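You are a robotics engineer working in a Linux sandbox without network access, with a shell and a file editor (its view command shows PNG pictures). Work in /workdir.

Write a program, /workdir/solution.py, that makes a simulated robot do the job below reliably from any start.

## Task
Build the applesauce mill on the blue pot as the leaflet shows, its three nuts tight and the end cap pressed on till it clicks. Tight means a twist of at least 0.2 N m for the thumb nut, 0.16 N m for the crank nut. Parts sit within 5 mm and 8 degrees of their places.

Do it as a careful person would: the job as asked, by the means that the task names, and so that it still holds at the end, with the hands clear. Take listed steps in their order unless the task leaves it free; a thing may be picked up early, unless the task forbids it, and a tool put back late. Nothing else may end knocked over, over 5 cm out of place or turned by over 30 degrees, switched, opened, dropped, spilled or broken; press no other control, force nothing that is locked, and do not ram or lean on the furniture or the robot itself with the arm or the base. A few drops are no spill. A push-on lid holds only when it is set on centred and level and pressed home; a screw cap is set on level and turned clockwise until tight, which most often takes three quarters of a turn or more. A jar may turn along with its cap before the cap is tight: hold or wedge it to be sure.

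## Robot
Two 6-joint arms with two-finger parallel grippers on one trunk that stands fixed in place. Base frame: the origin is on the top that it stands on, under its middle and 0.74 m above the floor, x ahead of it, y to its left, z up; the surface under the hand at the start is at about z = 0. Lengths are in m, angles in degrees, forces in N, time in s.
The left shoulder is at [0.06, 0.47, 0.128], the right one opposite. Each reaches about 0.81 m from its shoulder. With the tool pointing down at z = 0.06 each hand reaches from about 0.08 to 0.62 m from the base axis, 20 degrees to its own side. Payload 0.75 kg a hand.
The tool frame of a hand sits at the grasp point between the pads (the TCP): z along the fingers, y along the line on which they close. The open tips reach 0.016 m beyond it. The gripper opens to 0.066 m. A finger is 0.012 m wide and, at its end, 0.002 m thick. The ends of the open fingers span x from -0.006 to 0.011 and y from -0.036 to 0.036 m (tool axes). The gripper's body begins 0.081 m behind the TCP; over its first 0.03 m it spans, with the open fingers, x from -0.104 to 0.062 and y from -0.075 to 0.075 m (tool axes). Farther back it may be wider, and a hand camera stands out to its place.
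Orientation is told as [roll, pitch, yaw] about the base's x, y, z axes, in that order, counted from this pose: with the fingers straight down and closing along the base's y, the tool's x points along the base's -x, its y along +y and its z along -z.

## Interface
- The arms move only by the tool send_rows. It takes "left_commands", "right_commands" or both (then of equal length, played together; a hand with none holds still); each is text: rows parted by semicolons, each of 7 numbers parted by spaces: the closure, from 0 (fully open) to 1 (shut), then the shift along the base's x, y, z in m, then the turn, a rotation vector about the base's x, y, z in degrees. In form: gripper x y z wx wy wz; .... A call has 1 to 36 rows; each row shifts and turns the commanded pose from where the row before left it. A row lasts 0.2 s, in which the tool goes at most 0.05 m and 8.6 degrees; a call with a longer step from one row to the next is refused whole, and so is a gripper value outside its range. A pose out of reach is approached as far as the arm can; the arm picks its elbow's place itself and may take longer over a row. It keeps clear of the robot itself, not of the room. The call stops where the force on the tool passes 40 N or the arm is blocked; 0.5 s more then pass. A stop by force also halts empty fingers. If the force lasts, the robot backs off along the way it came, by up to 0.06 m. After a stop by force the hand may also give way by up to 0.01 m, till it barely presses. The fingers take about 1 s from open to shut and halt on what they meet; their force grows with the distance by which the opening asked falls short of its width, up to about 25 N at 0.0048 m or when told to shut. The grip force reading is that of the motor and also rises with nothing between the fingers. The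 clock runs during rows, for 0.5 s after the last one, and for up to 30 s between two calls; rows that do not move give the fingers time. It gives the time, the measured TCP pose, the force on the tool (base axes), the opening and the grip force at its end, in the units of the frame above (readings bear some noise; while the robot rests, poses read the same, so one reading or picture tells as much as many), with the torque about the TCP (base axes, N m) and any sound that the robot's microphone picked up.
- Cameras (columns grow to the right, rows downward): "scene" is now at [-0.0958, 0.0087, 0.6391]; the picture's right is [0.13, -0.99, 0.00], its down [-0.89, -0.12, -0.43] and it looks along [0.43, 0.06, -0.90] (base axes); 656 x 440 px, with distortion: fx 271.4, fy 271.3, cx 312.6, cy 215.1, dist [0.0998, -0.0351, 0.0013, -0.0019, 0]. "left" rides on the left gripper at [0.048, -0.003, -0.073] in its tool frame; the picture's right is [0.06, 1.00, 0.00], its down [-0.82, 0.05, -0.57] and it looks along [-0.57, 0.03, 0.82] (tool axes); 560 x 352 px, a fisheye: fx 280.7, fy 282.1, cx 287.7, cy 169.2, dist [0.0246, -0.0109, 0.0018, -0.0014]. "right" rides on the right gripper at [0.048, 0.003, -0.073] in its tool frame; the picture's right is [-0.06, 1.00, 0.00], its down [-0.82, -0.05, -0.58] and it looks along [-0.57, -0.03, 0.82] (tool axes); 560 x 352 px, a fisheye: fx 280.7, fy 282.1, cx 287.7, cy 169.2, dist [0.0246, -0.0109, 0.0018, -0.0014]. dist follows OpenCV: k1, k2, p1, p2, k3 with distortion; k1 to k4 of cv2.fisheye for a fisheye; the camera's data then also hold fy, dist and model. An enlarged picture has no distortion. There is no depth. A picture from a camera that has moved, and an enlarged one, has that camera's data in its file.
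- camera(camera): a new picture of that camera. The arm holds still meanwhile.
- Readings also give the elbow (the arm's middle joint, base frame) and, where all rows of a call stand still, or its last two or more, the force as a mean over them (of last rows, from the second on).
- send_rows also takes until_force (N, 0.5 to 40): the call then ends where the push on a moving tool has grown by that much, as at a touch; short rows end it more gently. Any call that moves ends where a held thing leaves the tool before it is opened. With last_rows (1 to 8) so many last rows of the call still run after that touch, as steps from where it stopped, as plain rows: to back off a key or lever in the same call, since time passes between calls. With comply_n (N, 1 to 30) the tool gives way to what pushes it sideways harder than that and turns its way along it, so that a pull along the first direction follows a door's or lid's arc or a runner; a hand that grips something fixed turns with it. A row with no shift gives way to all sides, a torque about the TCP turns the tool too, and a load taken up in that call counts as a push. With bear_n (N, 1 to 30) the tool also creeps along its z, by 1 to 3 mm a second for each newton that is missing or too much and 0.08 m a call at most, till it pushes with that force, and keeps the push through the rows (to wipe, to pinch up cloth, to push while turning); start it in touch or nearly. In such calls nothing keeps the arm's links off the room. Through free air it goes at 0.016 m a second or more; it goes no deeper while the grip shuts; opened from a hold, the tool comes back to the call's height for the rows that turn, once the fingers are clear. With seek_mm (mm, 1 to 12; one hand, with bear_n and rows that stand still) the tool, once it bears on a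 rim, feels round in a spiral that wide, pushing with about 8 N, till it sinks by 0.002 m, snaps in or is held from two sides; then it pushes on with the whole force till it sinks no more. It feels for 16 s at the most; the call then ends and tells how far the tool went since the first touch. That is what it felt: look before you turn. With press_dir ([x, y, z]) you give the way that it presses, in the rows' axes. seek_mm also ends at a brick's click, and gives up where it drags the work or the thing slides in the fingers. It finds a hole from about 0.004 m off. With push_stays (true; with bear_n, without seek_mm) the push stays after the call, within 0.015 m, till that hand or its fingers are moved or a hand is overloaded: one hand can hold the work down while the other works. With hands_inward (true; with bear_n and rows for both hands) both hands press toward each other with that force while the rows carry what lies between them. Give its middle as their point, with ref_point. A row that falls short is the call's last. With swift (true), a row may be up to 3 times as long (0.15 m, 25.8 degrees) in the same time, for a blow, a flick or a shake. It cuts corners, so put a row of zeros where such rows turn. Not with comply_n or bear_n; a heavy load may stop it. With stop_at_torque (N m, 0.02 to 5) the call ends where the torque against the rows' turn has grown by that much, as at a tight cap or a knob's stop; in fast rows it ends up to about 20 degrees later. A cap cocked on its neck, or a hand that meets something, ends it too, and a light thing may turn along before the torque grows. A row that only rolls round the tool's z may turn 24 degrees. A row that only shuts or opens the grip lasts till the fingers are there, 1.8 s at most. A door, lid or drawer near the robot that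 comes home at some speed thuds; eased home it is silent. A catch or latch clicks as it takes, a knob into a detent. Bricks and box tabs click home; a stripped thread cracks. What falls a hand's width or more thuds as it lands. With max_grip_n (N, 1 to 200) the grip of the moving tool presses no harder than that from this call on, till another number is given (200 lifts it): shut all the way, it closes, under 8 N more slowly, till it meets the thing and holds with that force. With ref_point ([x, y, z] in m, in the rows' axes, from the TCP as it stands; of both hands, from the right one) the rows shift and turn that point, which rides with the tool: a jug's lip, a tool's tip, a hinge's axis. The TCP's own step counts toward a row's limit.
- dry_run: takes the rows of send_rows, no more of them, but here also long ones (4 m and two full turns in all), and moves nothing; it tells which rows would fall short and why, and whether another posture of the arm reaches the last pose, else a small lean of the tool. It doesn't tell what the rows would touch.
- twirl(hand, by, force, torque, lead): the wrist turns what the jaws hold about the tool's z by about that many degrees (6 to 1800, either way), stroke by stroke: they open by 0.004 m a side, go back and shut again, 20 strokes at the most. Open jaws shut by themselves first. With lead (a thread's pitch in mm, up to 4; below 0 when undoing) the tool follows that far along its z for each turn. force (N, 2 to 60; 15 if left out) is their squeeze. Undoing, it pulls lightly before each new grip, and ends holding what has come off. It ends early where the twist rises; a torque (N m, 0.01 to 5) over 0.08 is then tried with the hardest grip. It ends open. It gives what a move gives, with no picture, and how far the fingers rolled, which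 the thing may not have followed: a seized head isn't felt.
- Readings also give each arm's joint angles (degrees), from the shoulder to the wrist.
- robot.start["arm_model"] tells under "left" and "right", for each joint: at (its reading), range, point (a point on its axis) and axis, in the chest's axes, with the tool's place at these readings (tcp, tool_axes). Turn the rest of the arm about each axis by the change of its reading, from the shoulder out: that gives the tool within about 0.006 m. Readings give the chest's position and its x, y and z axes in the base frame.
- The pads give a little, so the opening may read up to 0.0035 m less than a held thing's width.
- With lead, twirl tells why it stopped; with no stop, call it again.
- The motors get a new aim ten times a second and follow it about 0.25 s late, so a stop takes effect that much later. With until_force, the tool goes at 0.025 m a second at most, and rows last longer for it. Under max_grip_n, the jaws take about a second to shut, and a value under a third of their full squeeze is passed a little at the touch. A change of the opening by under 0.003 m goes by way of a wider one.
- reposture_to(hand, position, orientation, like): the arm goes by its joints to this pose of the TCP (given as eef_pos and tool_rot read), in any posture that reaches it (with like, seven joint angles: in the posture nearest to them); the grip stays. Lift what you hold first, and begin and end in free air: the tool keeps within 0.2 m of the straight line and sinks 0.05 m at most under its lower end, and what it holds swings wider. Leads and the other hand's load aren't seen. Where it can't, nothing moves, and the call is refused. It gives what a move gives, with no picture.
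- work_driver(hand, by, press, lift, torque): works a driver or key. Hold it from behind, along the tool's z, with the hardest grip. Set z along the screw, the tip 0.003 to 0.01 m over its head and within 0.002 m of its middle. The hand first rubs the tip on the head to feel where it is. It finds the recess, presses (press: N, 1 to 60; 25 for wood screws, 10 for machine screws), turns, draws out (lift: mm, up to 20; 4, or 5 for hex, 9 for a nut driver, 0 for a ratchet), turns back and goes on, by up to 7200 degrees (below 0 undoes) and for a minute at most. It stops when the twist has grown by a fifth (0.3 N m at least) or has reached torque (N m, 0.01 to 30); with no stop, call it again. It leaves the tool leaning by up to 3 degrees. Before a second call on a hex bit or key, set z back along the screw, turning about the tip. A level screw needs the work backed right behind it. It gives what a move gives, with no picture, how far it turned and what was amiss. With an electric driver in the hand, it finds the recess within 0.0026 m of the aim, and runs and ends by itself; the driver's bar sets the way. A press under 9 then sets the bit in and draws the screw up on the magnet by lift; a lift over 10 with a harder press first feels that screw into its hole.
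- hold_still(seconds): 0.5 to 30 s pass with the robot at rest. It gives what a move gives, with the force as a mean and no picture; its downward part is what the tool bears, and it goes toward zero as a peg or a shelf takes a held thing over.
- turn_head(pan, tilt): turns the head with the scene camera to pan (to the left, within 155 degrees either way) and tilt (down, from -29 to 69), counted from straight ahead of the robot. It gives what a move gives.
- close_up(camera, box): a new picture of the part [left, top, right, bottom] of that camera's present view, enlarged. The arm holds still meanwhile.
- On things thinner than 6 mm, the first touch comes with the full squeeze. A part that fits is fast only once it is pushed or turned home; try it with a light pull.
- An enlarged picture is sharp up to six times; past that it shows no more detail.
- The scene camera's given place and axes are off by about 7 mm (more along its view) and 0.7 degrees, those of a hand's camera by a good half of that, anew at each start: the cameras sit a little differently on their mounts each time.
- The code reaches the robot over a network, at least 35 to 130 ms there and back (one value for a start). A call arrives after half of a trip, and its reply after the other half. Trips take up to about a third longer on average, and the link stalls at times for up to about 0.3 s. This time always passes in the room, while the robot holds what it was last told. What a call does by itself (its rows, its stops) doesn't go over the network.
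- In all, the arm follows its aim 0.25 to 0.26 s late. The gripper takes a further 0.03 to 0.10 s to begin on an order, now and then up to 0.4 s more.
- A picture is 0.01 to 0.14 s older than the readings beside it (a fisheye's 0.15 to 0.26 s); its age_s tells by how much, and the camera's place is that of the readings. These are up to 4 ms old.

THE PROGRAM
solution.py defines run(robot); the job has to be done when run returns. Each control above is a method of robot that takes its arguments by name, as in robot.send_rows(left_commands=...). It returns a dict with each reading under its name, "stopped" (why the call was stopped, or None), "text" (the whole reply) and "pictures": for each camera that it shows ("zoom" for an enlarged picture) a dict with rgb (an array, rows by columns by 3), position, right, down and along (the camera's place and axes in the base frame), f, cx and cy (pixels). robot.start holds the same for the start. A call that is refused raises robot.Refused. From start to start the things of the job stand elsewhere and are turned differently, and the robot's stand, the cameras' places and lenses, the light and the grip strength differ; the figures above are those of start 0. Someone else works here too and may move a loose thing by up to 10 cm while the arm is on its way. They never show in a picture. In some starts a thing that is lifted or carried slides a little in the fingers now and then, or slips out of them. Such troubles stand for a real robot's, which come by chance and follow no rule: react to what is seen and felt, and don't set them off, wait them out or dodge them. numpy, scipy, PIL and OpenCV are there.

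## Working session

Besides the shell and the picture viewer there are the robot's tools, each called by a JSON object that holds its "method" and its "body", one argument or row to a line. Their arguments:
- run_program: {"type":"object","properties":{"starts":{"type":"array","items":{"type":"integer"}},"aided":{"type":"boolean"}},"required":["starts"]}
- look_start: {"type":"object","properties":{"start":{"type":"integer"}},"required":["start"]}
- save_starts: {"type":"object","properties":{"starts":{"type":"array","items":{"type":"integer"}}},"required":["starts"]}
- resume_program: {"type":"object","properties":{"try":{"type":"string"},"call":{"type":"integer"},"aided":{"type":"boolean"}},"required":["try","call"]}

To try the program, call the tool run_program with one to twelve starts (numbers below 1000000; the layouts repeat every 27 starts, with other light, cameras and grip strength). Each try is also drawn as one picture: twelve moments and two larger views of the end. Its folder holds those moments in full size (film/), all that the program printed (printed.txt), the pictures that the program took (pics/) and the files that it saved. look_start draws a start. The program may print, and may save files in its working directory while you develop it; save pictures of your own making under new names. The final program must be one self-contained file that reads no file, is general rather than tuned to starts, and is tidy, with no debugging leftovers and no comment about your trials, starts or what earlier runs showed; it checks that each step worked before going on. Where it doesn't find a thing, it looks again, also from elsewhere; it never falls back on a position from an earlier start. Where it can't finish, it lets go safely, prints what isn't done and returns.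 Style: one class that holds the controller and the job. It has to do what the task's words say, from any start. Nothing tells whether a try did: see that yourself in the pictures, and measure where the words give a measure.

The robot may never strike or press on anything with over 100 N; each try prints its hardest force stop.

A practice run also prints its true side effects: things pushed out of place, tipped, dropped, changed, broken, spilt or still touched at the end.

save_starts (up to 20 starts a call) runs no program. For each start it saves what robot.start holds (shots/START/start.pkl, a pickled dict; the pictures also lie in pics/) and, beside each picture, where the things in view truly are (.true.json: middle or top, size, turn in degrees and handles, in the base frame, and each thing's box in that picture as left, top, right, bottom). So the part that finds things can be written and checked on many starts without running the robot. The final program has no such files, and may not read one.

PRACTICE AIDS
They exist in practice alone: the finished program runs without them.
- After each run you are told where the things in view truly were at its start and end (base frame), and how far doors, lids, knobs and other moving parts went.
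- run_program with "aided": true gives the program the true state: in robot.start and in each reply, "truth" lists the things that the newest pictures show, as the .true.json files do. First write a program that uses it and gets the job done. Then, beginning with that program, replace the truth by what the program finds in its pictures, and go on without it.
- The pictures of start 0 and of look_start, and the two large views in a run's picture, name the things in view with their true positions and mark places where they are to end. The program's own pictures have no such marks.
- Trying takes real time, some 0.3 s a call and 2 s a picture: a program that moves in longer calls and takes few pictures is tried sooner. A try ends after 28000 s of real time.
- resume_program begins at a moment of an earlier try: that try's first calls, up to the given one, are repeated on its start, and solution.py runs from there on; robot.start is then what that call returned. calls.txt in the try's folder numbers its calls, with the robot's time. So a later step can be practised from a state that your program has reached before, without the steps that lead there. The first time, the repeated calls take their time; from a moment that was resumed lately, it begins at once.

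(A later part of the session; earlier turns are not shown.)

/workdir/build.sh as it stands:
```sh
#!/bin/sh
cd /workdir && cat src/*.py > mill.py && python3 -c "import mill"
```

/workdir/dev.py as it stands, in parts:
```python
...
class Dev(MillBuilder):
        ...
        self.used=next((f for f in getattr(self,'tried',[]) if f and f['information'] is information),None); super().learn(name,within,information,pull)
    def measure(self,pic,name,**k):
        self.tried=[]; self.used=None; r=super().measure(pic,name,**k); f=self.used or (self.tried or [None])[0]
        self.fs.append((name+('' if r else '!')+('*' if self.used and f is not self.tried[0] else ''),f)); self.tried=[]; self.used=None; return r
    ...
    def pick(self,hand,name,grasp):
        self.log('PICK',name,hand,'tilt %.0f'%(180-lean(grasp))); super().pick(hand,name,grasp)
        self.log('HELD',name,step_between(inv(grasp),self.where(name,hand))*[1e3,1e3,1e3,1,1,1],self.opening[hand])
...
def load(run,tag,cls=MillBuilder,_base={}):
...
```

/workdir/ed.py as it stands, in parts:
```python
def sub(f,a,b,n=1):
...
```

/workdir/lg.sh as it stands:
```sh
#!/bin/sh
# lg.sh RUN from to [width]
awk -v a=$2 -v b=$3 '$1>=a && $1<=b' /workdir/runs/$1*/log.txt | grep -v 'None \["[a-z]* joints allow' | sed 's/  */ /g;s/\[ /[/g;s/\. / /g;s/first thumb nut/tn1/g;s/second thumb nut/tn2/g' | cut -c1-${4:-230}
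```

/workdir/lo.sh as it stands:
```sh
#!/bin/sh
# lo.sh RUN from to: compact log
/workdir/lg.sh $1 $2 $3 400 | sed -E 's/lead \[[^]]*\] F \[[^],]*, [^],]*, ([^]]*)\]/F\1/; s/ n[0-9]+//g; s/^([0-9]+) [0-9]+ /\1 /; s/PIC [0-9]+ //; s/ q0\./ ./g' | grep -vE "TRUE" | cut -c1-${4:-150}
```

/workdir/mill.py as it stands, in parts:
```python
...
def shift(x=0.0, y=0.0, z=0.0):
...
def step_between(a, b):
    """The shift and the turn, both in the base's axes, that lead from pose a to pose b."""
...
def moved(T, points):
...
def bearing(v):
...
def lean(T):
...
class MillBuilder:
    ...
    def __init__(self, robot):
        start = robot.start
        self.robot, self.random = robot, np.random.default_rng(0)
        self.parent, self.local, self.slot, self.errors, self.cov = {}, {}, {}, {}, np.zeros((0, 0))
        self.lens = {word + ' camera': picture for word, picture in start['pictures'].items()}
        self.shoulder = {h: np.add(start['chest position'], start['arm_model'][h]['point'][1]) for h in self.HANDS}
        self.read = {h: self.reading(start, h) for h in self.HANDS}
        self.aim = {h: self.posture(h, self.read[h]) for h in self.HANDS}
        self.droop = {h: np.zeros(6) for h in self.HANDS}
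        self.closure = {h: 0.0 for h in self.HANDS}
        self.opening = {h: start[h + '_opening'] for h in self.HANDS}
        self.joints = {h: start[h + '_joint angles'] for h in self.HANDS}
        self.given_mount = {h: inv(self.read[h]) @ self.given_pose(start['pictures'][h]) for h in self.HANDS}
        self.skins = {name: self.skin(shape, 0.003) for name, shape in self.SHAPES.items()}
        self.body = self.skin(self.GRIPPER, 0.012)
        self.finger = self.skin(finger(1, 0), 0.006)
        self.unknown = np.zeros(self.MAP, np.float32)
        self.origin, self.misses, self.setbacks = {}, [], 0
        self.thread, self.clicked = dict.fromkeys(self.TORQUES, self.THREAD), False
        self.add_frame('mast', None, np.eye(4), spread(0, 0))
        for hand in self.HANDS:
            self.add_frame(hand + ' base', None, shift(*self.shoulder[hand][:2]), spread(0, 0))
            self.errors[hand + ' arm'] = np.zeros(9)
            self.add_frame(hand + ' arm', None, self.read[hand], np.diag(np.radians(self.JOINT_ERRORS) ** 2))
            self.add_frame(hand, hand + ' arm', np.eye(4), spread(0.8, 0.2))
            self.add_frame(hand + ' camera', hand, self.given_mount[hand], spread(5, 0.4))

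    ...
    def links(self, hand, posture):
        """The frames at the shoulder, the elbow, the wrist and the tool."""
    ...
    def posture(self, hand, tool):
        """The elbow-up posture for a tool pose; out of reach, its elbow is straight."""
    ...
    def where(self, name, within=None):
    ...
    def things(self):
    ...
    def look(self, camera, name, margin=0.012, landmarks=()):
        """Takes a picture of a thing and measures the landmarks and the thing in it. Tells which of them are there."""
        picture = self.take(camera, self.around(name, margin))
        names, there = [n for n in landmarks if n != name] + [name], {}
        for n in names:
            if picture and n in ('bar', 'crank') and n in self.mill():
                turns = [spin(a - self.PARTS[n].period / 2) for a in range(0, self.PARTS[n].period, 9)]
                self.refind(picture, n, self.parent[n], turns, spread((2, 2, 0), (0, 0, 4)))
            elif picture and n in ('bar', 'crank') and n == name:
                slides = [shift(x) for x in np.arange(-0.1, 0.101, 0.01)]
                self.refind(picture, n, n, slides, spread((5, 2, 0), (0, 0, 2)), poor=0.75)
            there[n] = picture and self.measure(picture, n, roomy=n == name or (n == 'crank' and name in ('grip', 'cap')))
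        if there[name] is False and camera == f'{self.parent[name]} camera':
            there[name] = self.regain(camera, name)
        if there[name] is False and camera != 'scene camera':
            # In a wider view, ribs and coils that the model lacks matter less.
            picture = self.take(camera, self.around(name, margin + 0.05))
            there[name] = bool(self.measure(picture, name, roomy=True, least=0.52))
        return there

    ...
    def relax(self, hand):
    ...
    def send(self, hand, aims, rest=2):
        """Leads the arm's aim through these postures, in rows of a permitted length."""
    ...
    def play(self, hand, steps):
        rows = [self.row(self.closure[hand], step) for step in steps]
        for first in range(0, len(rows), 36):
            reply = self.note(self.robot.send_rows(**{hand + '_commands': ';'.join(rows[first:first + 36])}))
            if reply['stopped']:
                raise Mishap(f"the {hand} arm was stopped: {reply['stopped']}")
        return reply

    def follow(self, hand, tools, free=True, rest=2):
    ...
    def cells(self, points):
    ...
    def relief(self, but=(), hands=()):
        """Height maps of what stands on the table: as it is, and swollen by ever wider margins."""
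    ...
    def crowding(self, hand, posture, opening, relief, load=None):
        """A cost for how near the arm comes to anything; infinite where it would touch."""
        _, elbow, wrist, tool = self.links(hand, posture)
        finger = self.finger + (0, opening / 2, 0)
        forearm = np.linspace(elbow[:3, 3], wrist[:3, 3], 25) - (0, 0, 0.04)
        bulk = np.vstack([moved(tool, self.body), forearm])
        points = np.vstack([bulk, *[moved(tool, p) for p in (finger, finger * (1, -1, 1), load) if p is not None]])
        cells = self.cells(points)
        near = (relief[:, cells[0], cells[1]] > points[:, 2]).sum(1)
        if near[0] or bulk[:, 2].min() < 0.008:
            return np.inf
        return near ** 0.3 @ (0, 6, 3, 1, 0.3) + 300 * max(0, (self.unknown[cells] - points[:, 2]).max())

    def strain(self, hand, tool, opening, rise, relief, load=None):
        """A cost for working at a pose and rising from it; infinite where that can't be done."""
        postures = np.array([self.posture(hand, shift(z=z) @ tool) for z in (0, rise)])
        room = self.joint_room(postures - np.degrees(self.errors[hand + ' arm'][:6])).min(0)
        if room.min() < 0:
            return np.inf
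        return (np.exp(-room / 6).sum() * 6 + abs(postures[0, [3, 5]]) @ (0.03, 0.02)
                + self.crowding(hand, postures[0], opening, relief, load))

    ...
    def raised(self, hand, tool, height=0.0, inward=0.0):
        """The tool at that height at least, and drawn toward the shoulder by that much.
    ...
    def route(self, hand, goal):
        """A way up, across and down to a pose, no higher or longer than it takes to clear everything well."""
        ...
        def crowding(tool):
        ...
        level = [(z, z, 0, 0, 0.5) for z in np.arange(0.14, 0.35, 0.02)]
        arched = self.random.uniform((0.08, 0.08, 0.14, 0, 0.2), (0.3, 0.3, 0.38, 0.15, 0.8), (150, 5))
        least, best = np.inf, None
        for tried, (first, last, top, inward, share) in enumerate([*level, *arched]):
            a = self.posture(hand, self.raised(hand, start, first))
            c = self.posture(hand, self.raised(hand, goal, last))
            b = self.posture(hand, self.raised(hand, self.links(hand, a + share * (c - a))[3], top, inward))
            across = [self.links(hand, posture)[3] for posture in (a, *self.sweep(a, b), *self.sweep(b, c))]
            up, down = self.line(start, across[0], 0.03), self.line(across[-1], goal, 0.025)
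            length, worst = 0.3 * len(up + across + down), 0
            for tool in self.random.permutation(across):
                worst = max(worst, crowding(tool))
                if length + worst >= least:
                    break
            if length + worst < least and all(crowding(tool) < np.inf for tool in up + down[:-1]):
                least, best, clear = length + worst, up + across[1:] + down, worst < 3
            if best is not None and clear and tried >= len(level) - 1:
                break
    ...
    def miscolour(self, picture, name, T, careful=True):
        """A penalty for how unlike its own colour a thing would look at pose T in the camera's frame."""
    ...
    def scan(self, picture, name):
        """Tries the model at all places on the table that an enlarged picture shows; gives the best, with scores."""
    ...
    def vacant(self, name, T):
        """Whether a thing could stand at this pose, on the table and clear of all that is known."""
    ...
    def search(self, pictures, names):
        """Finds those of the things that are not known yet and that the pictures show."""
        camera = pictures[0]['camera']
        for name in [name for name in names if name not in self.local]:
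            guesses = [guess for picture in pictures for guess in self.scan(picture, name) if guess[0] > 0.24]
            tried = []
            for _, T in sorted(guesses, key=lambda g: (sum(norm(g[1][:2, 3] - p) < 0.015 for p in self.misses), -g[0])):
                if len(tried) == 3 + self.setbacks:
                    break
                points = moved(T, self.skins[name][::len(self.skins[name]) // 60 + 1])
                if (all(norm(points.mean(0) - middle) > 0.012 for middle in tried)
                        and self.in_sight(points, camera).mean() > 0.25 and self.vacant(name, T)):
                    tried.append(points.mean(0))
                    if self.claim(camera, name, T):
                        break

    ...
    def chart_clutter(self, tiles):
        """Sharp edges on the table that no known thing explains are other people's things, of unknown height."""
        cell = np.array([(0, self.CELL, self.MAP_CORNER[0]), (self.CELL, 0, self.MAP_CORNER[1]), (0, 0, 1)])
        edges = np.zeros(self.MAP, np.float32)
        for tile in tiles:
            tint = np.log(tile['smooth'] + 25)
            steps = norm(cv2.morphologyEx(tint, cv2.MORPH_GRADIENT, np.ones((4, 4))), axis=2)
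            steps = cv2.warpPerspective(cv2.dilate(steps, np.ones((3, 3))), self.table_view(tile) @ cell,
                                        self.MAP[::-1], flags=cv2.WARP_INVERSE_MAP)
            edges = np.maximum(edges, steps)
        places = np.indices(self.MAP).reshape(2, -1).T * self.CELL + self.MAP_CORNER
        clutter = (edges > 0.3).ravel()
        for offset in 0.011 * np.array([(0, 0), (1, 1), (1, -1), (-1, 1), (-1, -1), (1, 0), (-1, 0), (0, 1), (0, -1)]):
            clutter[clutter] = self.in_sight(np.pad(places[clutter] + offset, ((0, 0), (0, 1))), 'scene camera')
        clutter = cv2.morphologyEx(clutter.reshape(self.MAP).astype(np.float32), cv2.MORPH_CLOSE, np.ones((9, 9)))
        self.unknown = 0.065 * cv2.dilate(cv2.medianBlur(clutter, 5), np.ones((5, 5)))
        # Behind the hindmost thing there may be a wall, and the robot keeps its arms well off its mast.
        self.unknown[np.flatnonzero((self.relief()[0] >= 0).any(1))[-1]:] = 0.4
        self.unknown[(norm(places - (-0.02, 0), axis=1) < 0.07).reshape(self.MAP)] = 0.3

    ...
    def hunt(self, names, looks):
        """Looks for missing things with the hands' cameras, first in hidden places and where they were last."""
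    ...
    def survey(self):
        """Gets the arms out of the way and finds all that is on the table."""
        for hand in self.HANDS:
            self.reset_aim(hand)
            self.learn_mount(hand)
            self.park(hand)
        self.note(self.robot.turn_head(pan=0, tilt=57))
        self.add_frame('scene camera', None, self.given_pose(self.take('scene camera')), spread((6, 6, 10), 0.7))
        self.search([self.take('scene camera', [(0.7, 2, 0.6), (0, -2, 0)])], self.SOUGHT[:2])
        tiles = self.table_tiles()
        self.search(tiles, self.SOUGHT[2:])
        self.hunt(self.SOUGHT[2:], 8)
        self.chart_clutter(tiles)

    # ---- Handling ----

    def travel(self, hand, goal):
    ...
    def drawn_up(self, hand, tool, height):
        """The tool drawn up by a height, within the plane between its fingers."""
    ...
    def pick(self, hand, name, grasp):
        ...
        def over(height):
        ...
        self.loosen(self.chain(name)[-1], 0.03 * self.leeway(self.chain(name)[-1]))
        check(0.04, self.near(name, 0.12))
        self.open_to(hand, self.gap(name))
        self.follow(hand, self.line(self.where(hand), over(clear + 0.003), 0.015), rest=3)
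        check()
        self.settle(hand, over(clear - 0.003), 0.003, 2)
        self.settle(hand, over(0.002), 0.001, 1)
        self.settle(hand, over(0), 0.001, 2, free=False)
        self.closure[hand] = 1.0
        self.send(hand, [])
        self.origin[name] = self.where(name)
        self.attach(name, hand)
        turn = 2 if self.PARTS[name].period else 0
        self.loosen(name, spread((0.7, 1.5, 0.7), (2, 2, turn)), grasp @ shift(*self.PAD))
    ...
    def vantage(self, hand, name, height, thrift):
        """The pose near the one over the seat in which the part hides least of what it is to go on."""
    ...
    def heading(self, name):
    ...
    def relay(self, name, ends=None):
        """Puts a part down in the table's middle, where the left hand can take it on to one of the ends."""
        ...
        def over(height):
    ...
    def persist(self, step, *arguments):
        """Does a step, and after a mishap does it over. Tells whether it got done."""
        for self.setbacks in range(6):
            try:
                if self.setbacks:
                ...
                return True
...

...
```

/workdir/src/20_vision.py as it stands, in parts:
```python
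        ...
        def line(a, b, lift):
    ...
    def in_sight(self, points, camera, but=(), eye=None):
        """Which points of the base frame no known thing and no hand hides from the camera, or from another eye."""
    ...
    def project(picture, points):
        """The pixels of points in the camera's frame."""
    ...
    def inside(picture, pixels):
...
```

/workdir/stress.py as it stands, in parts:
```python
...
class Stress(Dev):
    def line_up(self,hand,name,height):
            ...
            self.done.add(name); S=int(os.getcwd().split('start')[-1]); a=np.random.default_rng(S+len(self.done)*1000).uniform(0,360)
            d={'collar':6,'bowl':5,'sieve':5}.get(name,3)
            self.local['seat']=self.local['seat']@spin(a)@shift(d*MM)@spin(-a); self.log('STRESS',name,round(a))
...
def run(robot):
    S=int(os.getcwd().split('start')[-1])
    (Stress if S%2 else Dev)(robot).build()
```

View /workdir/v/a.jpg

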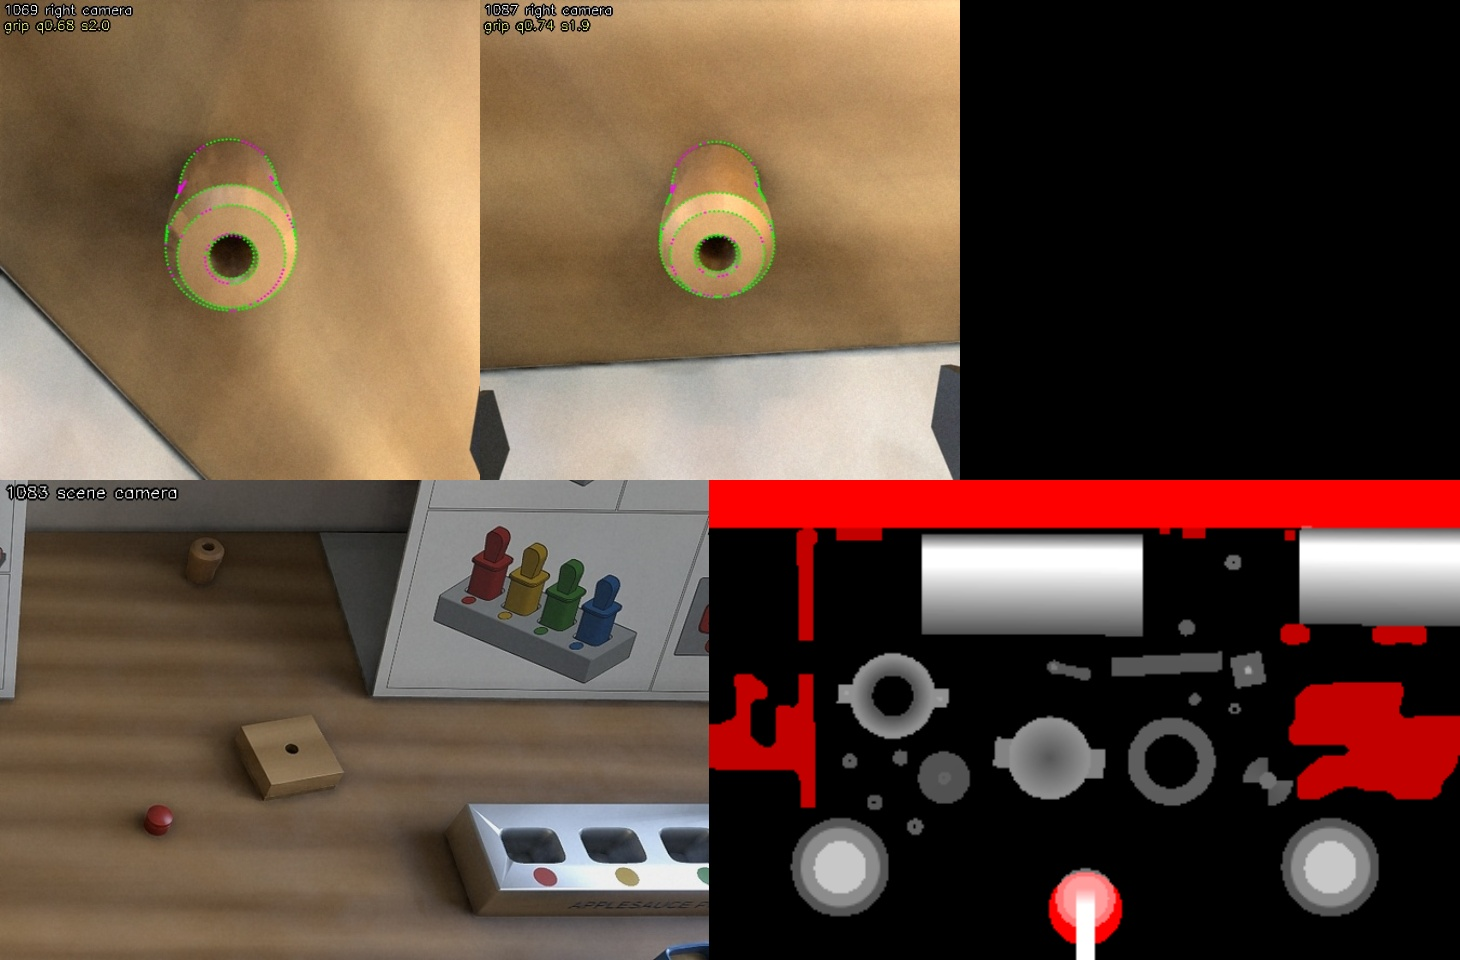

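```bash
cd /workdir && cat > t5.py <<'E'
from dev import *
run='040_start305'
def table(m,pic,px):
    C=m.where(pic['camera']); d=C[:3,:3]@[(px[0]-pic['cx'])/pic['f'],(px[1]-pic['cy'])/pic['f'],1]; return (C[:3,3]-d*C[2,3]/d[2]).round(3)
m=load(run,1087); s=560/480
print('wall from hand',table(m,m.pic,(20*s,370*s)),table(m,m.pic,(470*s,343*s)),'grip',m.where('grip')[:3,3].round(3).tolist())
np.set_printoptions(precision=3)
print('wall from hand',table(m,m.pic,(20*s,370*s)),table(m,m.pic,(470*s,343*s)))
for n in ('leaflet','other leaflet'): print(n,m.where(n)[:3,3],m.heading(n),moved(m.where(n),m.skins[n])[:,0].max())
for t in (1070,1088,1094,1112,1130,1148):
    m=load(run,'mishap_%d'%t); T=m.where('right'); p=moved(T,m.body); i=p[:,0].argmax()
    print(t,'tcp',T[:3,3],'lean %.0f'%(180-lean(T)),'far',p[i],'cost',m.crowding('right',m.posture('right',T),.04,m.relief(but=['grip'])))
print('wall row x',np.flatnonzero((m.unknown>.35).all(1))[0]*.004-.4)
E
OMP_NUM_THREADS=1 python3 t5.py; grep -h -o '"name": "[^"]*"' shots/*/pics/*scene*.true.json shots/*/*.true.json 2>/dev/null | sort | uniq -c | sort -rn | head -40
```

```text
wall from hand [ 0.69 -0.36  0.  ] [ 0.69 -0.21  0.  ] grip [0.637, -0.283, 0.0]
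wall from hand [ 0.693 -0.361  0.   ] [ 0.693 -0.209  0.   ]
leaflet [ 0.512 -0.622 -0.011] -0.45716679206220445 0.7070547037147276
other leaflet [ 0.5    0.103 -0.003] -0.28931628041690605 0.693606935168338
1070 tcp [ 0.634 -0.286  0.089] lean 16 far [ 0.7   -0.324  0.173] cost 0.0
1088 tcp [ 0.627 -0.282  0.067] lean 19 far [ 0.697 -0.26   0.187] cost 0.0
1094 tcp [ 0.619 -0.278  0.11 ] lean 17 far [ 0.696 -0.255  0.227] cost 0.0
1112 tcp [ 0.639 -0.293  0.101] lean 18 far [ 0.701 -0.251  0.22 ] cost 0.3
1130 tcp [ 0.624 -0.282  0.075] lean 19 far [ 0.699 -0.29   0.195] cost 0.0
1148 tcp [ 0.632 -0.282  0.102] lean 12 far [ 0.699 -0.318  0.186] cost 0.0
wall row x 0.7120000000000001
     79 "name": "thumb nut"
     40 "name": "thrust washer"
     40 "name": "sweep paddle"
     40 "name": "spring"
     40 "name": "sieve disc"
     40 "name": "pot collar"
     40 "name": "mill bowl"
     40 "name": "enamel pot"
     40 "name": "crank"
     40 "name": "crank nut"
     40 "name": "bridge bar"
     40 "name": "bearing bush"
     39 "name": "wooden grip"
     39 "name": "spindle"
     39 "name": "end cap"
      3 "name": "leaflet"
      1 "name": "spindle holder"
```

```bash
cd /workdir && grep "^376 .*TEXT" runs/040_start305/log.txt | cut -c200-900; sed -n '374,380p' runs/040_start305/calls.txt | cut -c1-250; ./lg.sh 040_start305 381 402 160 | grep -v -E "TRUE|scene"; python3 - <<'E'
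import cv2,numpy as np,glob
from dev import *
m=load('040_start311','before_collar')
W=np.array([[.097,.366,.004]])
ims=[cv2.imread('runs/040_start305/ov/0369.jpg'),cv2.imread('runs/040_start305/ov/0371.jpg')]
out=[]
for f in sorted(glob.glob('runs/040_start311/st/p0*.pkl')):
    n=int(f[-8:-4])
    if n>530 or 72<n<350: continue
    o=load('040_start311',n); cam=o.pic['camera']
    if cam not in o.local: continue
    P=moved(inv(o.where(cam)),W); px=o.project(o.pic,P)
    if P[0,2]>0 and o.inside(o.pic,px)[0]:
        vis=o.in_sight(W,cam)[0]; print(n,cam,px.round(),vis,o.where(cam)[:3,3])
        x,y=px[0].astype(int); r=int(.05*o.pic['f']/P[0,2]); im=np.pad(o.pic['rgb'],((r,r),(r,r),(0,0)))[y:y+2*r,x:x+2*r]
        im=cv2.resize(cv2.cvtColor((255*(im/255.)**.6).astype(np.uint8),cv2.COLOR_RGB2BGR),(280,280)); cv2.putText(im,str(n),(4,18),0,.6,(0,255,255),2); out.append(im)
out=[cv2.resize(i,(280,280)) for i in ims]+out[:13]
while len(out)%5: out.append(out[0]*0)
cv2.imwrite('v/a.jpg',np.vstack([np.hstack(out[i:i+5]) for i in range(0,len(out),5)]))
E
```

```text
row 1 (left hand): the force on the tool passed its limit at 40 N (the readings are from after the stop); the commanded pose is now the measured one']
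374 546.0 s send_rows
375 547.0 s send_rows
376 547.9 s send_rows
377 549.5 s hold_still
378 551.6 s send_rows
379 552.4 s reposture_to
380 554.3 s send_rows
381 559 mv l 18 err [-1.2 -1 0.3] lead [0 0.6 -0.4 0.1 0.1 -0.1] F [-5.7, -4.6, -8.5] op 0.0445
390 562 REVIEW 8s []
392 562 SAVE before washer wall 976
395 562 PICK washer left tilt 0
396 570 mv l 16 err [-0.5 0.1 1.9] lead [0.2 0.5 0.4 -0.1 -0.2 0.1] F [-0.2, 0.6, 6.3] op 0.0656
397 570 PIC 397 left washer q0.74 s0.8 n365
398 572 mv l 4 err [1.4 -1.5 -0.8] lead [0.2 -0.3 0.4 -0 0.1 -0.1] F [-0.6, -1.7, 6.6] op 0.0394
399 572 PIC 399 left washer q0.78 s0.2 n791
400 574 mv l 1 err [-0.2 0.2 -1.4] lead [0.2 -0.5 0.4 0.1 -0.1 -0 ] F [0.0, -1.5, 6.9] op 0.0394
401 575 mv l 1 err [-2.1 0.9 -2.2] lead [0.2 -0.2 0.3 -0.1 -0.1 0.1] F [1.5, 0.7, 6.3] op 0.0394
11 scene camera [[126. 334.]] True [-0.09  0.    0.65]
14 scene camera [[333. 255.]] True [-0.08  0.    0.64]
379 scene camera [[333. 258.]] True [-0.08 -0.    0.63]
445 left camera [[463. 202.]] False [0.13 0.45 0.36]
446 left camera [[ 80. 210.]] False [0.13 0.45 0.36]
455 scene camera [[333. 258.]] True [-0.08 -0.    0.63]
463 scene camera [[333. 258.]] True [-0.08 -0.    0.63]
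474 left camera [[109. 177.]] False [0.07 0.6  0.34]
513 right camera [[340. 499.]] True [ 0.23 -0.08  0.33]
```

View /workdir/v/a.jpg

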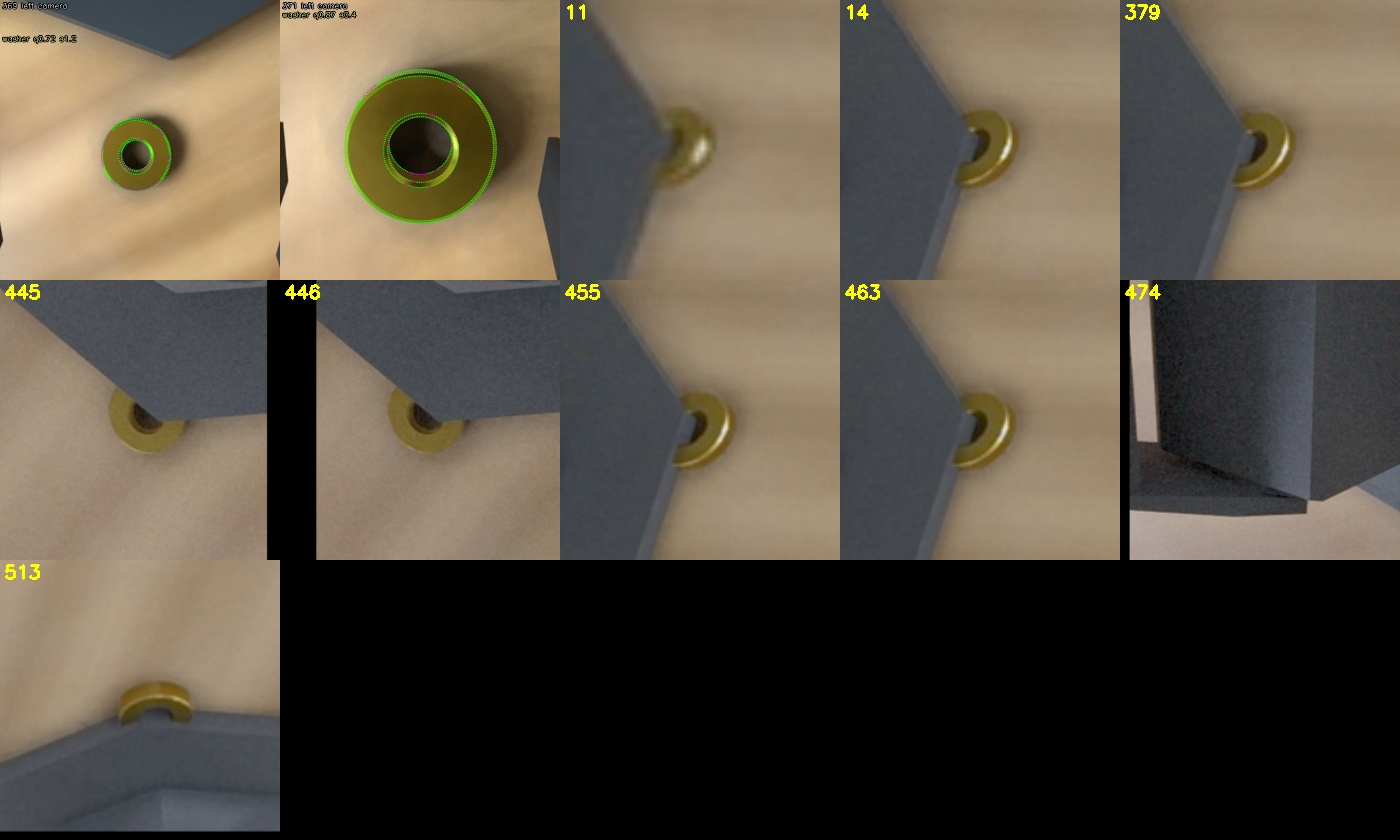

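```bash
cd /workdir && cat > t5.py <<'E'
from dev import *
np.set_printoptions(precision=3)
for n in (14,379,455,445,513):
    m=load('040_start311',n); cam=m.pic['camera']; C=inv(m.where(cam))
    g=m.scan(m.pic,'washer'); g2=sorted(g,key=lambda x:-x[0])
    print(n,'top',[(round(float(s),2),T[:2,3]) for s,T in g2[:3]])
    for s,T in g:
        if norm(T[:2,3]-(.097,.366))<.025:
            pts=moved(T,m.skins['washer'][::len(m.skins['washer'])//60+1])
            print('  ',T[:2,3],'score %.2f'%s,'mis %.2f careful %.2f'%(m.miscolour(m.pic,'washer',C@T,False),m.miscolour(m.pic,'washer',C@T)),'sight %.2f'%m.in_sight(pts,cam).mean(),m.vacant('washer',T))
E
OMP_NUM_THREADS=1 python3 t5.py; grep -l "thrust washer" runs/*/log.txt | head -0; for d in runs/0*_start{149,203,284,257,230,176}; do [ -f $d/log.txt ] && echo $d && grep -E "CLAIM washer|PICK washer|HELD washer" $d/log.txt | cut -c1-120; done
```

```text
14 top [(0.21, array([0.094, 0.367])), (-0.22, array([0.264, 0.376])), (-0.25, array([0.208, 0.22 ]))]
   [0.094 0.367] score 0.21 mis 0.12 careful 0.00 sight 0.51 True
379 top [(0.21, array([0.094, 0.367])), (-0.07, array([0.306, 0.162])), (-0.2, array([0.264, 0.378]))]
   [0.094 0.367] score 0.21 mis 0.12 careful 0.00 sight 0.51 True
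455 top [(0.21, array([0.094, 0.367])), (-0.2, array([0.264, 0.378])), (-0.47, array([0.298, 0.714]))]
   [0.094 0.367] score 0.21 mis 0.13 careful 0.00 sight 0.51 True
445 top [(-0.05, array([0.097, 0.369])), (-0.34, array([0.072, 0.222])), (-0.34, array([0.119, 0.281]))]
   [0.097 0.369] score -0.05 mis 0.42 careful 0.00 sight 0.37 True
513 top [(0.17, array([0.092, 0.37 ])), (-0.06, array([-0.038,  0.399])), (-0.1, array([-0.026,  0.383]))]
   [0.092 0.37 ] score 0.17 mis 0.10 careful 0.00 sight 0.37 True
runs/038_start284
29 17 CLAIM washer [0.1  0.37] True q0.91 c0.01
636 758 PICK washer left tilt 40
648 784 HELD washer [ 0.46  0.18  0.63 -0.01  0.09 -0.2 ] 0.0242
655 797 PICK washer left tilt 0
666 814 HELD washer [ 0.    0.11 -0.58 -0.29 -0.56  0.  ] 0.0246
```

```bash
cd /workdir && cat > e5.py <<'E'
from ed import *
sub('50','''            guesses = [guess for picture in pictures for guess in self.scan(picture, name) if guess[0] > 0.24]
            tried = []
''','''            guesses = [guess for picture in pictures for guess in self.scan(picture, name) if guess[0] > least]
            tried = []
''')
sub('50','''        camera = pictures[0]['camera']
''','''        camera, least = pictures[0]['camera'], 0.2 - 0.05 * self.setbacks
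''')
sub('50','''        self.unknown[np.flatnonzero((self.relief()[0] >= 0).any(1))[-1]:] = 0.4
''','''        self.wall = max(moved(self.where(name), self.skins[name])[:, 0].max() for name in self.things())
''')
sub('50','''        self.hunt(self.SOUGHT[2:], 8)
        self.chart_clutter(tiles)''','''        self.chart_clutter(tiles)
        if not all(name in self.local for name in self.SOUGHT[2:]):
            self.hunt(self.SOUGHT[2:], 8)
            self.chart_clutter(tiles)''')
sub('40','''        return near ** 0.3 @ (0, 6, 3, 1, 0.3) + 300 * max(0, (self.unknown[cells] - points[:, 2]).max())
''','''        return (near ** 0.3 @ (0, 6, 3, 1, 0.3) + 300 * max(0, (self.unknown[cells] - points[:, 2]).max())
                + (max(0, points[:, 0].max() + 0.045 - self.wall) / 0.006) ** 2)
''')
sub('40','''        return (np.exp(-room / 6).sum() * 6 + abs(postures[0, [3, 5]]) @ (0.03, 0.02)
''','''        bumps = sum(np.exp(-norm(step_between(bump, tool) / np.repeat((0.15, 45), 3)) ** 2) for bump in self.bumps)
        return (np.exp(-room / 6).sum() * 6 + abs(postures[0, [3, 5]]) @ (0.03, 0.02) + 25 * bumps
''')
sub('30','''            if reply['stopped']:
''','''            if reply['stopped']:
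                if 'force' in reply['stopped'] or 'blocked' in reply['stopped']:
                    self.bumps.append(self.where(hand))
''')
sub('00','''        self.unknown = np.zeros(self.MAP, np.float32)
        self.origin, self.misses, self.setbacks = {}, [], 0
''','''        self.unknown, self.wall = np.zeros(self.MAP, np.float32), np.inf
        self.origin, self.misses, self.bumps, self.setbacks = {}, [], [], 0
''')
sub('60','''        """Does a step, and after a mishap does it over. Tells whether it got done."""
''','''        """Does a step, and after a mishap does it over. Tells whether it got done."""
        self.bumps = []
''')
sub('60','''        self.closure[hand] = 1.0
        self.send(hand, [])
''','''        self.closure[hand] = 1.0
        self.relax(hand)
''')
sub('20','''            there[n] = picture and self.measure(picture, n, roomy=n == name or (n == 'crank' and name in ('grip', 'cap')))
''','''            roomy = n == name or (n == 'crank' and name in ('grip', 'cap'))
            there[n] = picture and self.measure(picture, n, roomy)
''')
E
python3 e5.py; ./build.sh; awk 'length>120' mill.py; sed -i 's/def measure(self,pic,name,\*\*k):/def measure(self,pic,name,*a,**k):/; s/r=super().measure(pic,name,\*\*k)/r=super().measure(pic,name,*a,**k)/' dev.py; grep -n "def measure" -A1 dev.py | cut -c1-140; ./lo.sh 040_start306 728 760 200 | grep -v scene | head -30; grep -A22 "MISHAP" runs/040_start306/log.txt | grep -E "line [0-9]+, in"; grep -h SURVEY runs/03[89]*/log.txt runs/040*/log.txt | sed 's/array//g' | cut -c1-90
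```

```text
70:    def measure(self,pic,name,*a,**k):
71-        self.tried=[]; self.used=None; r=super().measure(pic,name,*a,**k); f=self.used or (self.tried or [None])[0]
730 mv l 4 err [-0.8 1.9 2.7] F-8.5 op 0.03 off [-1.1 0.5 1.3 0.9 -0.2 0.3]
731 left bar .82 s2.5; bowl .93 s3.7; paddle .88 s1.9; spindle .80 s1.2; bush .78 s2.6; tn1 .81 s1.7; crank .86 s1.5
731 off [-0.65 0.32 1.19 -1.18 8.91 0.38]
732 mv l 21 err [0.1 -0.2 -0.8] F5.4 op 0.03 off [-0.6 0.3 1.2 -1.2 8.9 0.4]
734 off [-0.57 0.3 0.75 -1.29 8.7 0.8 ]
734 SAVE before crank nut wall 1876
734 PICK crank nut left tilt 0
735 mv l 19 err [1.1 1.9 0.2] F-4.2 op 0.066
736 left cap .90 s1.7; crank nut .65 s0.9
737 mv l 4 err [-1.1 -0.8 -2.4] F1.6 op 0.0398
738 left crank nut .58 s1.9
739 mv l 1 err [-0.9 -0.7 -3 ] F0.9 op 0.0398
740 mv l 2 err [0.3 -1.6 6.4] F-1.4 op 0.0398
741 mv l 1 err [0.7 -0.4 -0 ] F3.1 op 0.0398
743 mv l 4 err [0.7 -0.4 -2.9] F-1.0 op 0.0266
744 left crank nut .65 s0.4
744 HELD crank nut [0.2 0.14 -0.85 -0.04 -0.19 -0.15] 0.0266
744 SAVE held crank nut wall 1898
744 MISHAP RuntimeError('the left hand finds no free way')
744 SAVE mishap 744 wall 1900
747 mv l 22 err [1.3 1.4 -2.5] F5.0 op 0.0266
756 REVIEW 5s []
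760 mv l 34 err [-1 -0.3 3.7] F4.1 op 0.0266
  File "/workdir/mill.py", line 1878, in persist
  File "/workdir/dev.py", line 110, in add_part
  File "/workdir/mill.py", line 1670, in add_part
  File "/workdir/mill.py", line 1661, in fetch
  File "/workdir/dev.py", line 88, in pick
  File "/workdir/mill.py", line 1352, in pick
  File "/workdir/mill.py", line 1343, in check
  File "/workdir/mill.py", line 1878, in persist
  File "/workdir/dev.py", line 110, in add_part
  File "/workdir/mill.py", line 1678, in add_part
  File "/workdir/dev.py", line 92, in insert
  File "/workdir/mill.py", line 1508, in insert
  File "/workdir/mill.py", line 1457, in sight
  File "/workdir/mill.py", line 1269, in travel
45 40 SURVEY [] [([ 0.5 , -0.57]), ([0.49, 0.14])] wall 134
35 18 SURVEY [] [([0.54, 0.06]), ([ 0.54, -0.63])] wall 121
35 14 SURVEY [] [([0.57, 0.16]), ([ 0.57, -0.57])] wall 115
35 17 SURVEY [] [([ 0.51, -0.61]), ([0.52, 0.1 ])] wall 125
35 18 SURVEY [] [([0.52, 0.03]), ([ 0.51, -0.61])] wall 109
59 64 SURVEY [] [([0.54, 0.08]), ([ 0.55, -0.61])] wall 146
35 14 SURVEY [] [([ 0.55, -0.57]), ([0.55, 0.14])] wall 113
36 18 SURVEY [] [([ 0.51, -0.61]), ([0.51, 0.06])] wall 133
46 53 SURVEY [] [([0.54, 0.08]), ([ 0.55, -0.61])] wall 138
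45 44 SURVEY [] [([ 0.55, -0.57]), ([0.54, 0.12])] wall 101
35 18 SURVEY [] [([ 0.5 , -0.56]), ([0.49, 0.07])] wall 118
35 18 SURVEY [] [([ 0.5, -0.6]), ([0.48, 0.05])] wall 106
35 18 SURVEY [] [([0.5 , 0.03]), ([ 0.51, -0.61])] wall 106
35 18 SURVEY [] [([0.52, 0.06]), ([ 0.52, -0.61])] wall 126
35 18 SURVEY [] [([ 0.55, -0.56]), ([0.55, 0.12])] wall 127
35 13 SURVEY [] [([ 0.53, -0.55]), ([0.55, 0.09])] wall 109
35 13 SURVEY [] [([0.51, 0.09]), ([ 0.5 , -0.62])] wall 128
35 18 SURVEY [] [([0.55, 0.08]), ([ 0.56, -0.61])] wall 124
35 18 SURVEY [] [([0.54, 0.1 ]), ([ 0.54, -0.6 ])] wall 116
35 17 SURVEY [] [([0.49, 0.09]), ([ 0.51, -0.61])] wall 122
44 44 SURVEY [] [([0.5 , 0.15]), ([ 0.51, -0.56])] wall 132
35 16 SURVEY [] [([ 0.55, -0.56]), ([0.54, 0.13])] wall 127
35 19 SURVEY [] [([0.52, 0.04]), ([ 0.51, -0.61])] wall 112
35 18 SURVEY [] [([0.54, 0.09]), ([ 0.54, -0.61])] wall 94
36 17 SURVEY [] [([0.49, 0.1 ]), ([ 0.49, -0.62])] wall 99
35 18 SURVEY [] [([ 0.56, -0.6 ]), ([0.55, 0.09])] wall 97
35 14 SURVEY [] [([ 0.56, -0.51]), ([0.56, 0.18])] wall 90
35 18 SURVEY [] [([ 0.5 , -0.01]), ([ 0.5 , -0.61])] wall 105
35 18 SURVEY [] [([ 0.52, -0.62]), ([0.5, 0.1])] wall 104
36 18 SURVEY [] [([0.54, 0.08]), ([ 0.55, -0.61])] wall 94
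35 16 SURVEY [] [([ 0.5 , -0.62]), ([0.49, 0.07])] wall 94
35 14 SURVEY [] [([ 0.55, -0.56]), ([0.55, 0.14])] wall 98
35 18 SURVEY [] [([0.49, 0.04]), ([ 0.5 , -0.61])] wall 92
72 90 SURVEY ['washer MISSING'] [([0.54, 0.08]), ([ 0.54, -0.61])] wall 190
```

```bash
cd /workdir && cat > t5.py <<'E'
from dev import *
np.set_printoptions(precision=3)
m=load('040_start306','held_crank_nut'); h='left'; n='crank nut'
relief,load_=m.relief(hands=['right']),m.load(h)
def c(tool): return m.crowding(h,m.posture(h,tool),m.opening[h],relief,load_)
def who(tool):
    p=m.posture(h,tool); _,e,w,t=m.links(h,p); f=m.finger+(0,m.opening[h]/2,0)
    G=dict(body=moved(t,m.body),fore=np.linspace(e[:3,3],w[:3,3],25)-(0,0,.04),f=moved(t,np.vstack([f,f*(1,-1,1)])),load=moved(t,load_))
    return {k:v[relief[0][m.cells(v)]>v[:,2]][:1] for k,v in G.items() if (relief[0][m.cells(v)]>v[:,2]).any()}
s=m.where(h); print('start',s[:3,3],c(s),m.heading('crank'),m.where('crank')[:3,3])
for z in (.08,.11,.14,.17,.2,.25,.3): t=m.raised(h,s,z); print(z,t[:3,3],c(t),who(t))
for i in range(3):
    g=m.vantage(h,n,41,4); print('goal',g[:3,3],c(g),who(g))
    try: print(len(m.route(h,g)))
    except Exception as e: print(e)
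E
OMP_NUM_THREADS=1 python3 t5.py; ./lo.sh 040_start306 744 800 200 | grep -E "PICK|HELD|MIS|LINE"
```

```text
start [ 0.142 -0.066  0.044] 0.0 15.55878099460314 [0.288 0.056 0.173]
0.08 [ 0.142 -0.066  0.08 ] 0.0 {}
0.11 [ 0.142 -0.066  0.11 ] 0.0 {}
0.14 [ 0.142 -0.066  0.14 ] 0.0 {}
0.17 [ 0.142 -0.066  0.17 ] 0.0 {}
0.2 [ 0.139 -0.052  0.2  ] 0.0 {}
0.25 [ 0.135 -0.024  0.25 ] 0.0 {}
0.3 [0.13  0.012 0.3  ] 0.0 {}
goal [0.283 0.045 0.244] 0.0 {}
11
goal [0.283 0.045 0.244] 0.0 {}
11
goal [0.283 0.045 0.244] 0.0 {}
11
744 HELD crank nut [0.2 0.14 -0.85 -0.04 -0.19 -0.15] 0.0266
744 MISHAP RuntimeError('the left hand finds no free way')
771 PICK crank nut left tilt 0
783 HELD crank nut [0.78 0.17 0.15 -0.32 -0.41 0.02] 0.025
788 LINE crank nut 11
```

```bash
cd /workdir && sed -i "s/'held_crank_nut'/'mishap_744'/" t5.py && OMP_NUM_THREADS=1 python3 t5.py
```

```text
start [0.449 0.041 0.044] 4.571449657897236 15.670738842421564 [0.287 0.055 0.173]
0.08 [0.447 0.043 0.08 ] 4.885109064635937 {}
0.11 [0.441 0.05  0.11 ] 13.783603015445067 {}
0.14 [0.434 0.057 0.14 ] 25.7479996086121 {}
0.17 [0.426 0.066 0.17 ] 8.223774559860521 {}
0.2 [0.416 0.077 0.2  ] 2.6368744121643637 {}
0.25 [0.397 0.098 0.25 ] 0.0 {}
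0.3 [0.373 0.125 0.3  ] 0.0 {}
goal [0.277 0.049 0.242] 0.0 {}
the left hand finds no free way
goal [0.277 0.049 0.242] 0.0 {}
the left hand finds no free way
goal [0.277 0.049 0.242] 0.0 {}
the left hand finds no free way
```

```bash
cd /workdir && cat > e5.py <<'E'
from ed import *
sub('40','''            up, down = self.line(start, across[0], 0.03), self.line(across[-1], goal, 0.025)
''','''            halfway = self.raised(hand, start, (start[2, 3] + first) / 2)
            up = self.line(start, halfway, 0.03) + self.line(halfway, across[0], 0.03)
            down = self.line(across[-1], goal, 0.025)
''')
E
python3 e5.py; ./build.sh; OMP_NUM_THREADS=1 python3 t5.py | tail -6; cat > t6.py <<'E'
from dev import *
np.set_printoptions(precision=3)
class R(MillBuilder):
    def pick(self,hand,name,grasp):
        T=self.where(name)@grasp; print('PICK',hand,'tilt %.0f'%(180-lean(grasp)),'az %.0f'%bearing(-T[:,0]),'far',[moved(t,self.body)[:,0].max().round(3) for t in (T,self.drawn_up(hand,T,.03)@shift(z=-.05))]); self.T=T
    def set_down(self,*a): pass
    def clears_base(self,*a): return True
m=load('040_start305','before_grip',R); m.relay('grip')
m.bumps=[load('040_start305','mishap_1070').where('right')]; m.relay('grip'); m.bumps.append(m.T); m.relay('grip'); m.bumps=[]
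m.wall=max(moved(m.where(name), m.skins[name])[:, 0].max() for name in m.things()); print(m.wall); m.relay('grip')
for r,n in (('040_start302','grip'),('040_start302','crank nut'),('040_start303','spring'),('040_start304','cap'),('040_start303','bowl'),('040_start303','crank')):
    m=load(r,'before_'+n.replace(' ','_'),R); m.relay(n); m.wall=max(moved(m.where(name), m.skins[name])[:, 0].max() for name in m.things()); print(r,n,m.wall); m.relay(n)
E
OMP_NUM_THREADS=1 python3 t6.py
```

```text
goal [0.277 0.049 0.242] 0.0 {}
13
goal [0.277 0.049 0.242] 0.0 {}
13
goal [0.277 0.049 0.242] 0.0 {}
16
PICK right tilt 10 az 60 far [np.float64(0.706), np.float64(0.701)]
PICK right tilt 25 az -15 far [np.float64(0.694), np.float64(0.674)]
PICK right tilt 20 az -180 far [np.float64(0.665), np.float64(0.648)]
0.706987085256686
PICK right tilt 20 az -180 far [np.float64(0.665), np.float64(0.648)]
PICK right tilt 30 az -135 far [np.float64(0.713), np.float64(0.695)]
040_start302 grip 0.7486879178523236
PICK right tilt 40 az -135 far [np.float64(0.702), np.float64(0.679)]
PICK right tilt 15 az 15 far [np.float64(0.705), np.float64(0.692)]
040_start302 crank nut 0.7486716670564552
PICK right tilt 15 az 30 far [np.float64(0.703), np.float64(0.692)]Traceback (most recent call last):
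  File "/workdir/t6.py", line 12, in <module>
    m=load(r,'before_'+n.replace(' ','_'),R); m.relay(n); m.wall=max(moved(m.where(name), m.skins[name])[:, 0].max() for name in m.things()); print(r,n,m.wall); m.relay(n)
                                              ~~~~~~~^^^
  File "/workdir/mill.py", line 1610, in relay
    (self.best_move(hand, name, [self.where(name)], places, 0.03, tilts) for hand in self.HANDS)]
    ^^^^^^^^^^^^^^^^^^^^^^^^^^^^^^^^^^^^^^^^^^^^^^^^^^^^^^^^^^^^^^^^^^^^^^^^^^^^^^^^^^^^^^^^^^^^
  File "/workdir/mill.py", line 1610, in <genexpr>
    (self.best_move(hand, name, [self.where(name)], places, 0.03, tilts) for hand in self.HANDS)]
                                 ~~~~~~~~~~^^^^^^
  File "/workdir/mill.py", line 349, in where
    result = self.local[frame] @ result
             ~~~~~~~~~~^^^^^^^
KeyError: 'spring'
```

```bash
cd /workdir && sed -i "s/d={'collar':6,'bowl':5,'sieve':5}.get(name,3)/d={'collar':8,'bowl':6,'sieve':6}.get(name,4.2)/; s/(Stress if S%2 else Dev)/(Stress if S%3==0 else Dev)/" stress.py && cp stress.py solution.py && python3 -c "import stress"
```

```text
(no output)
```

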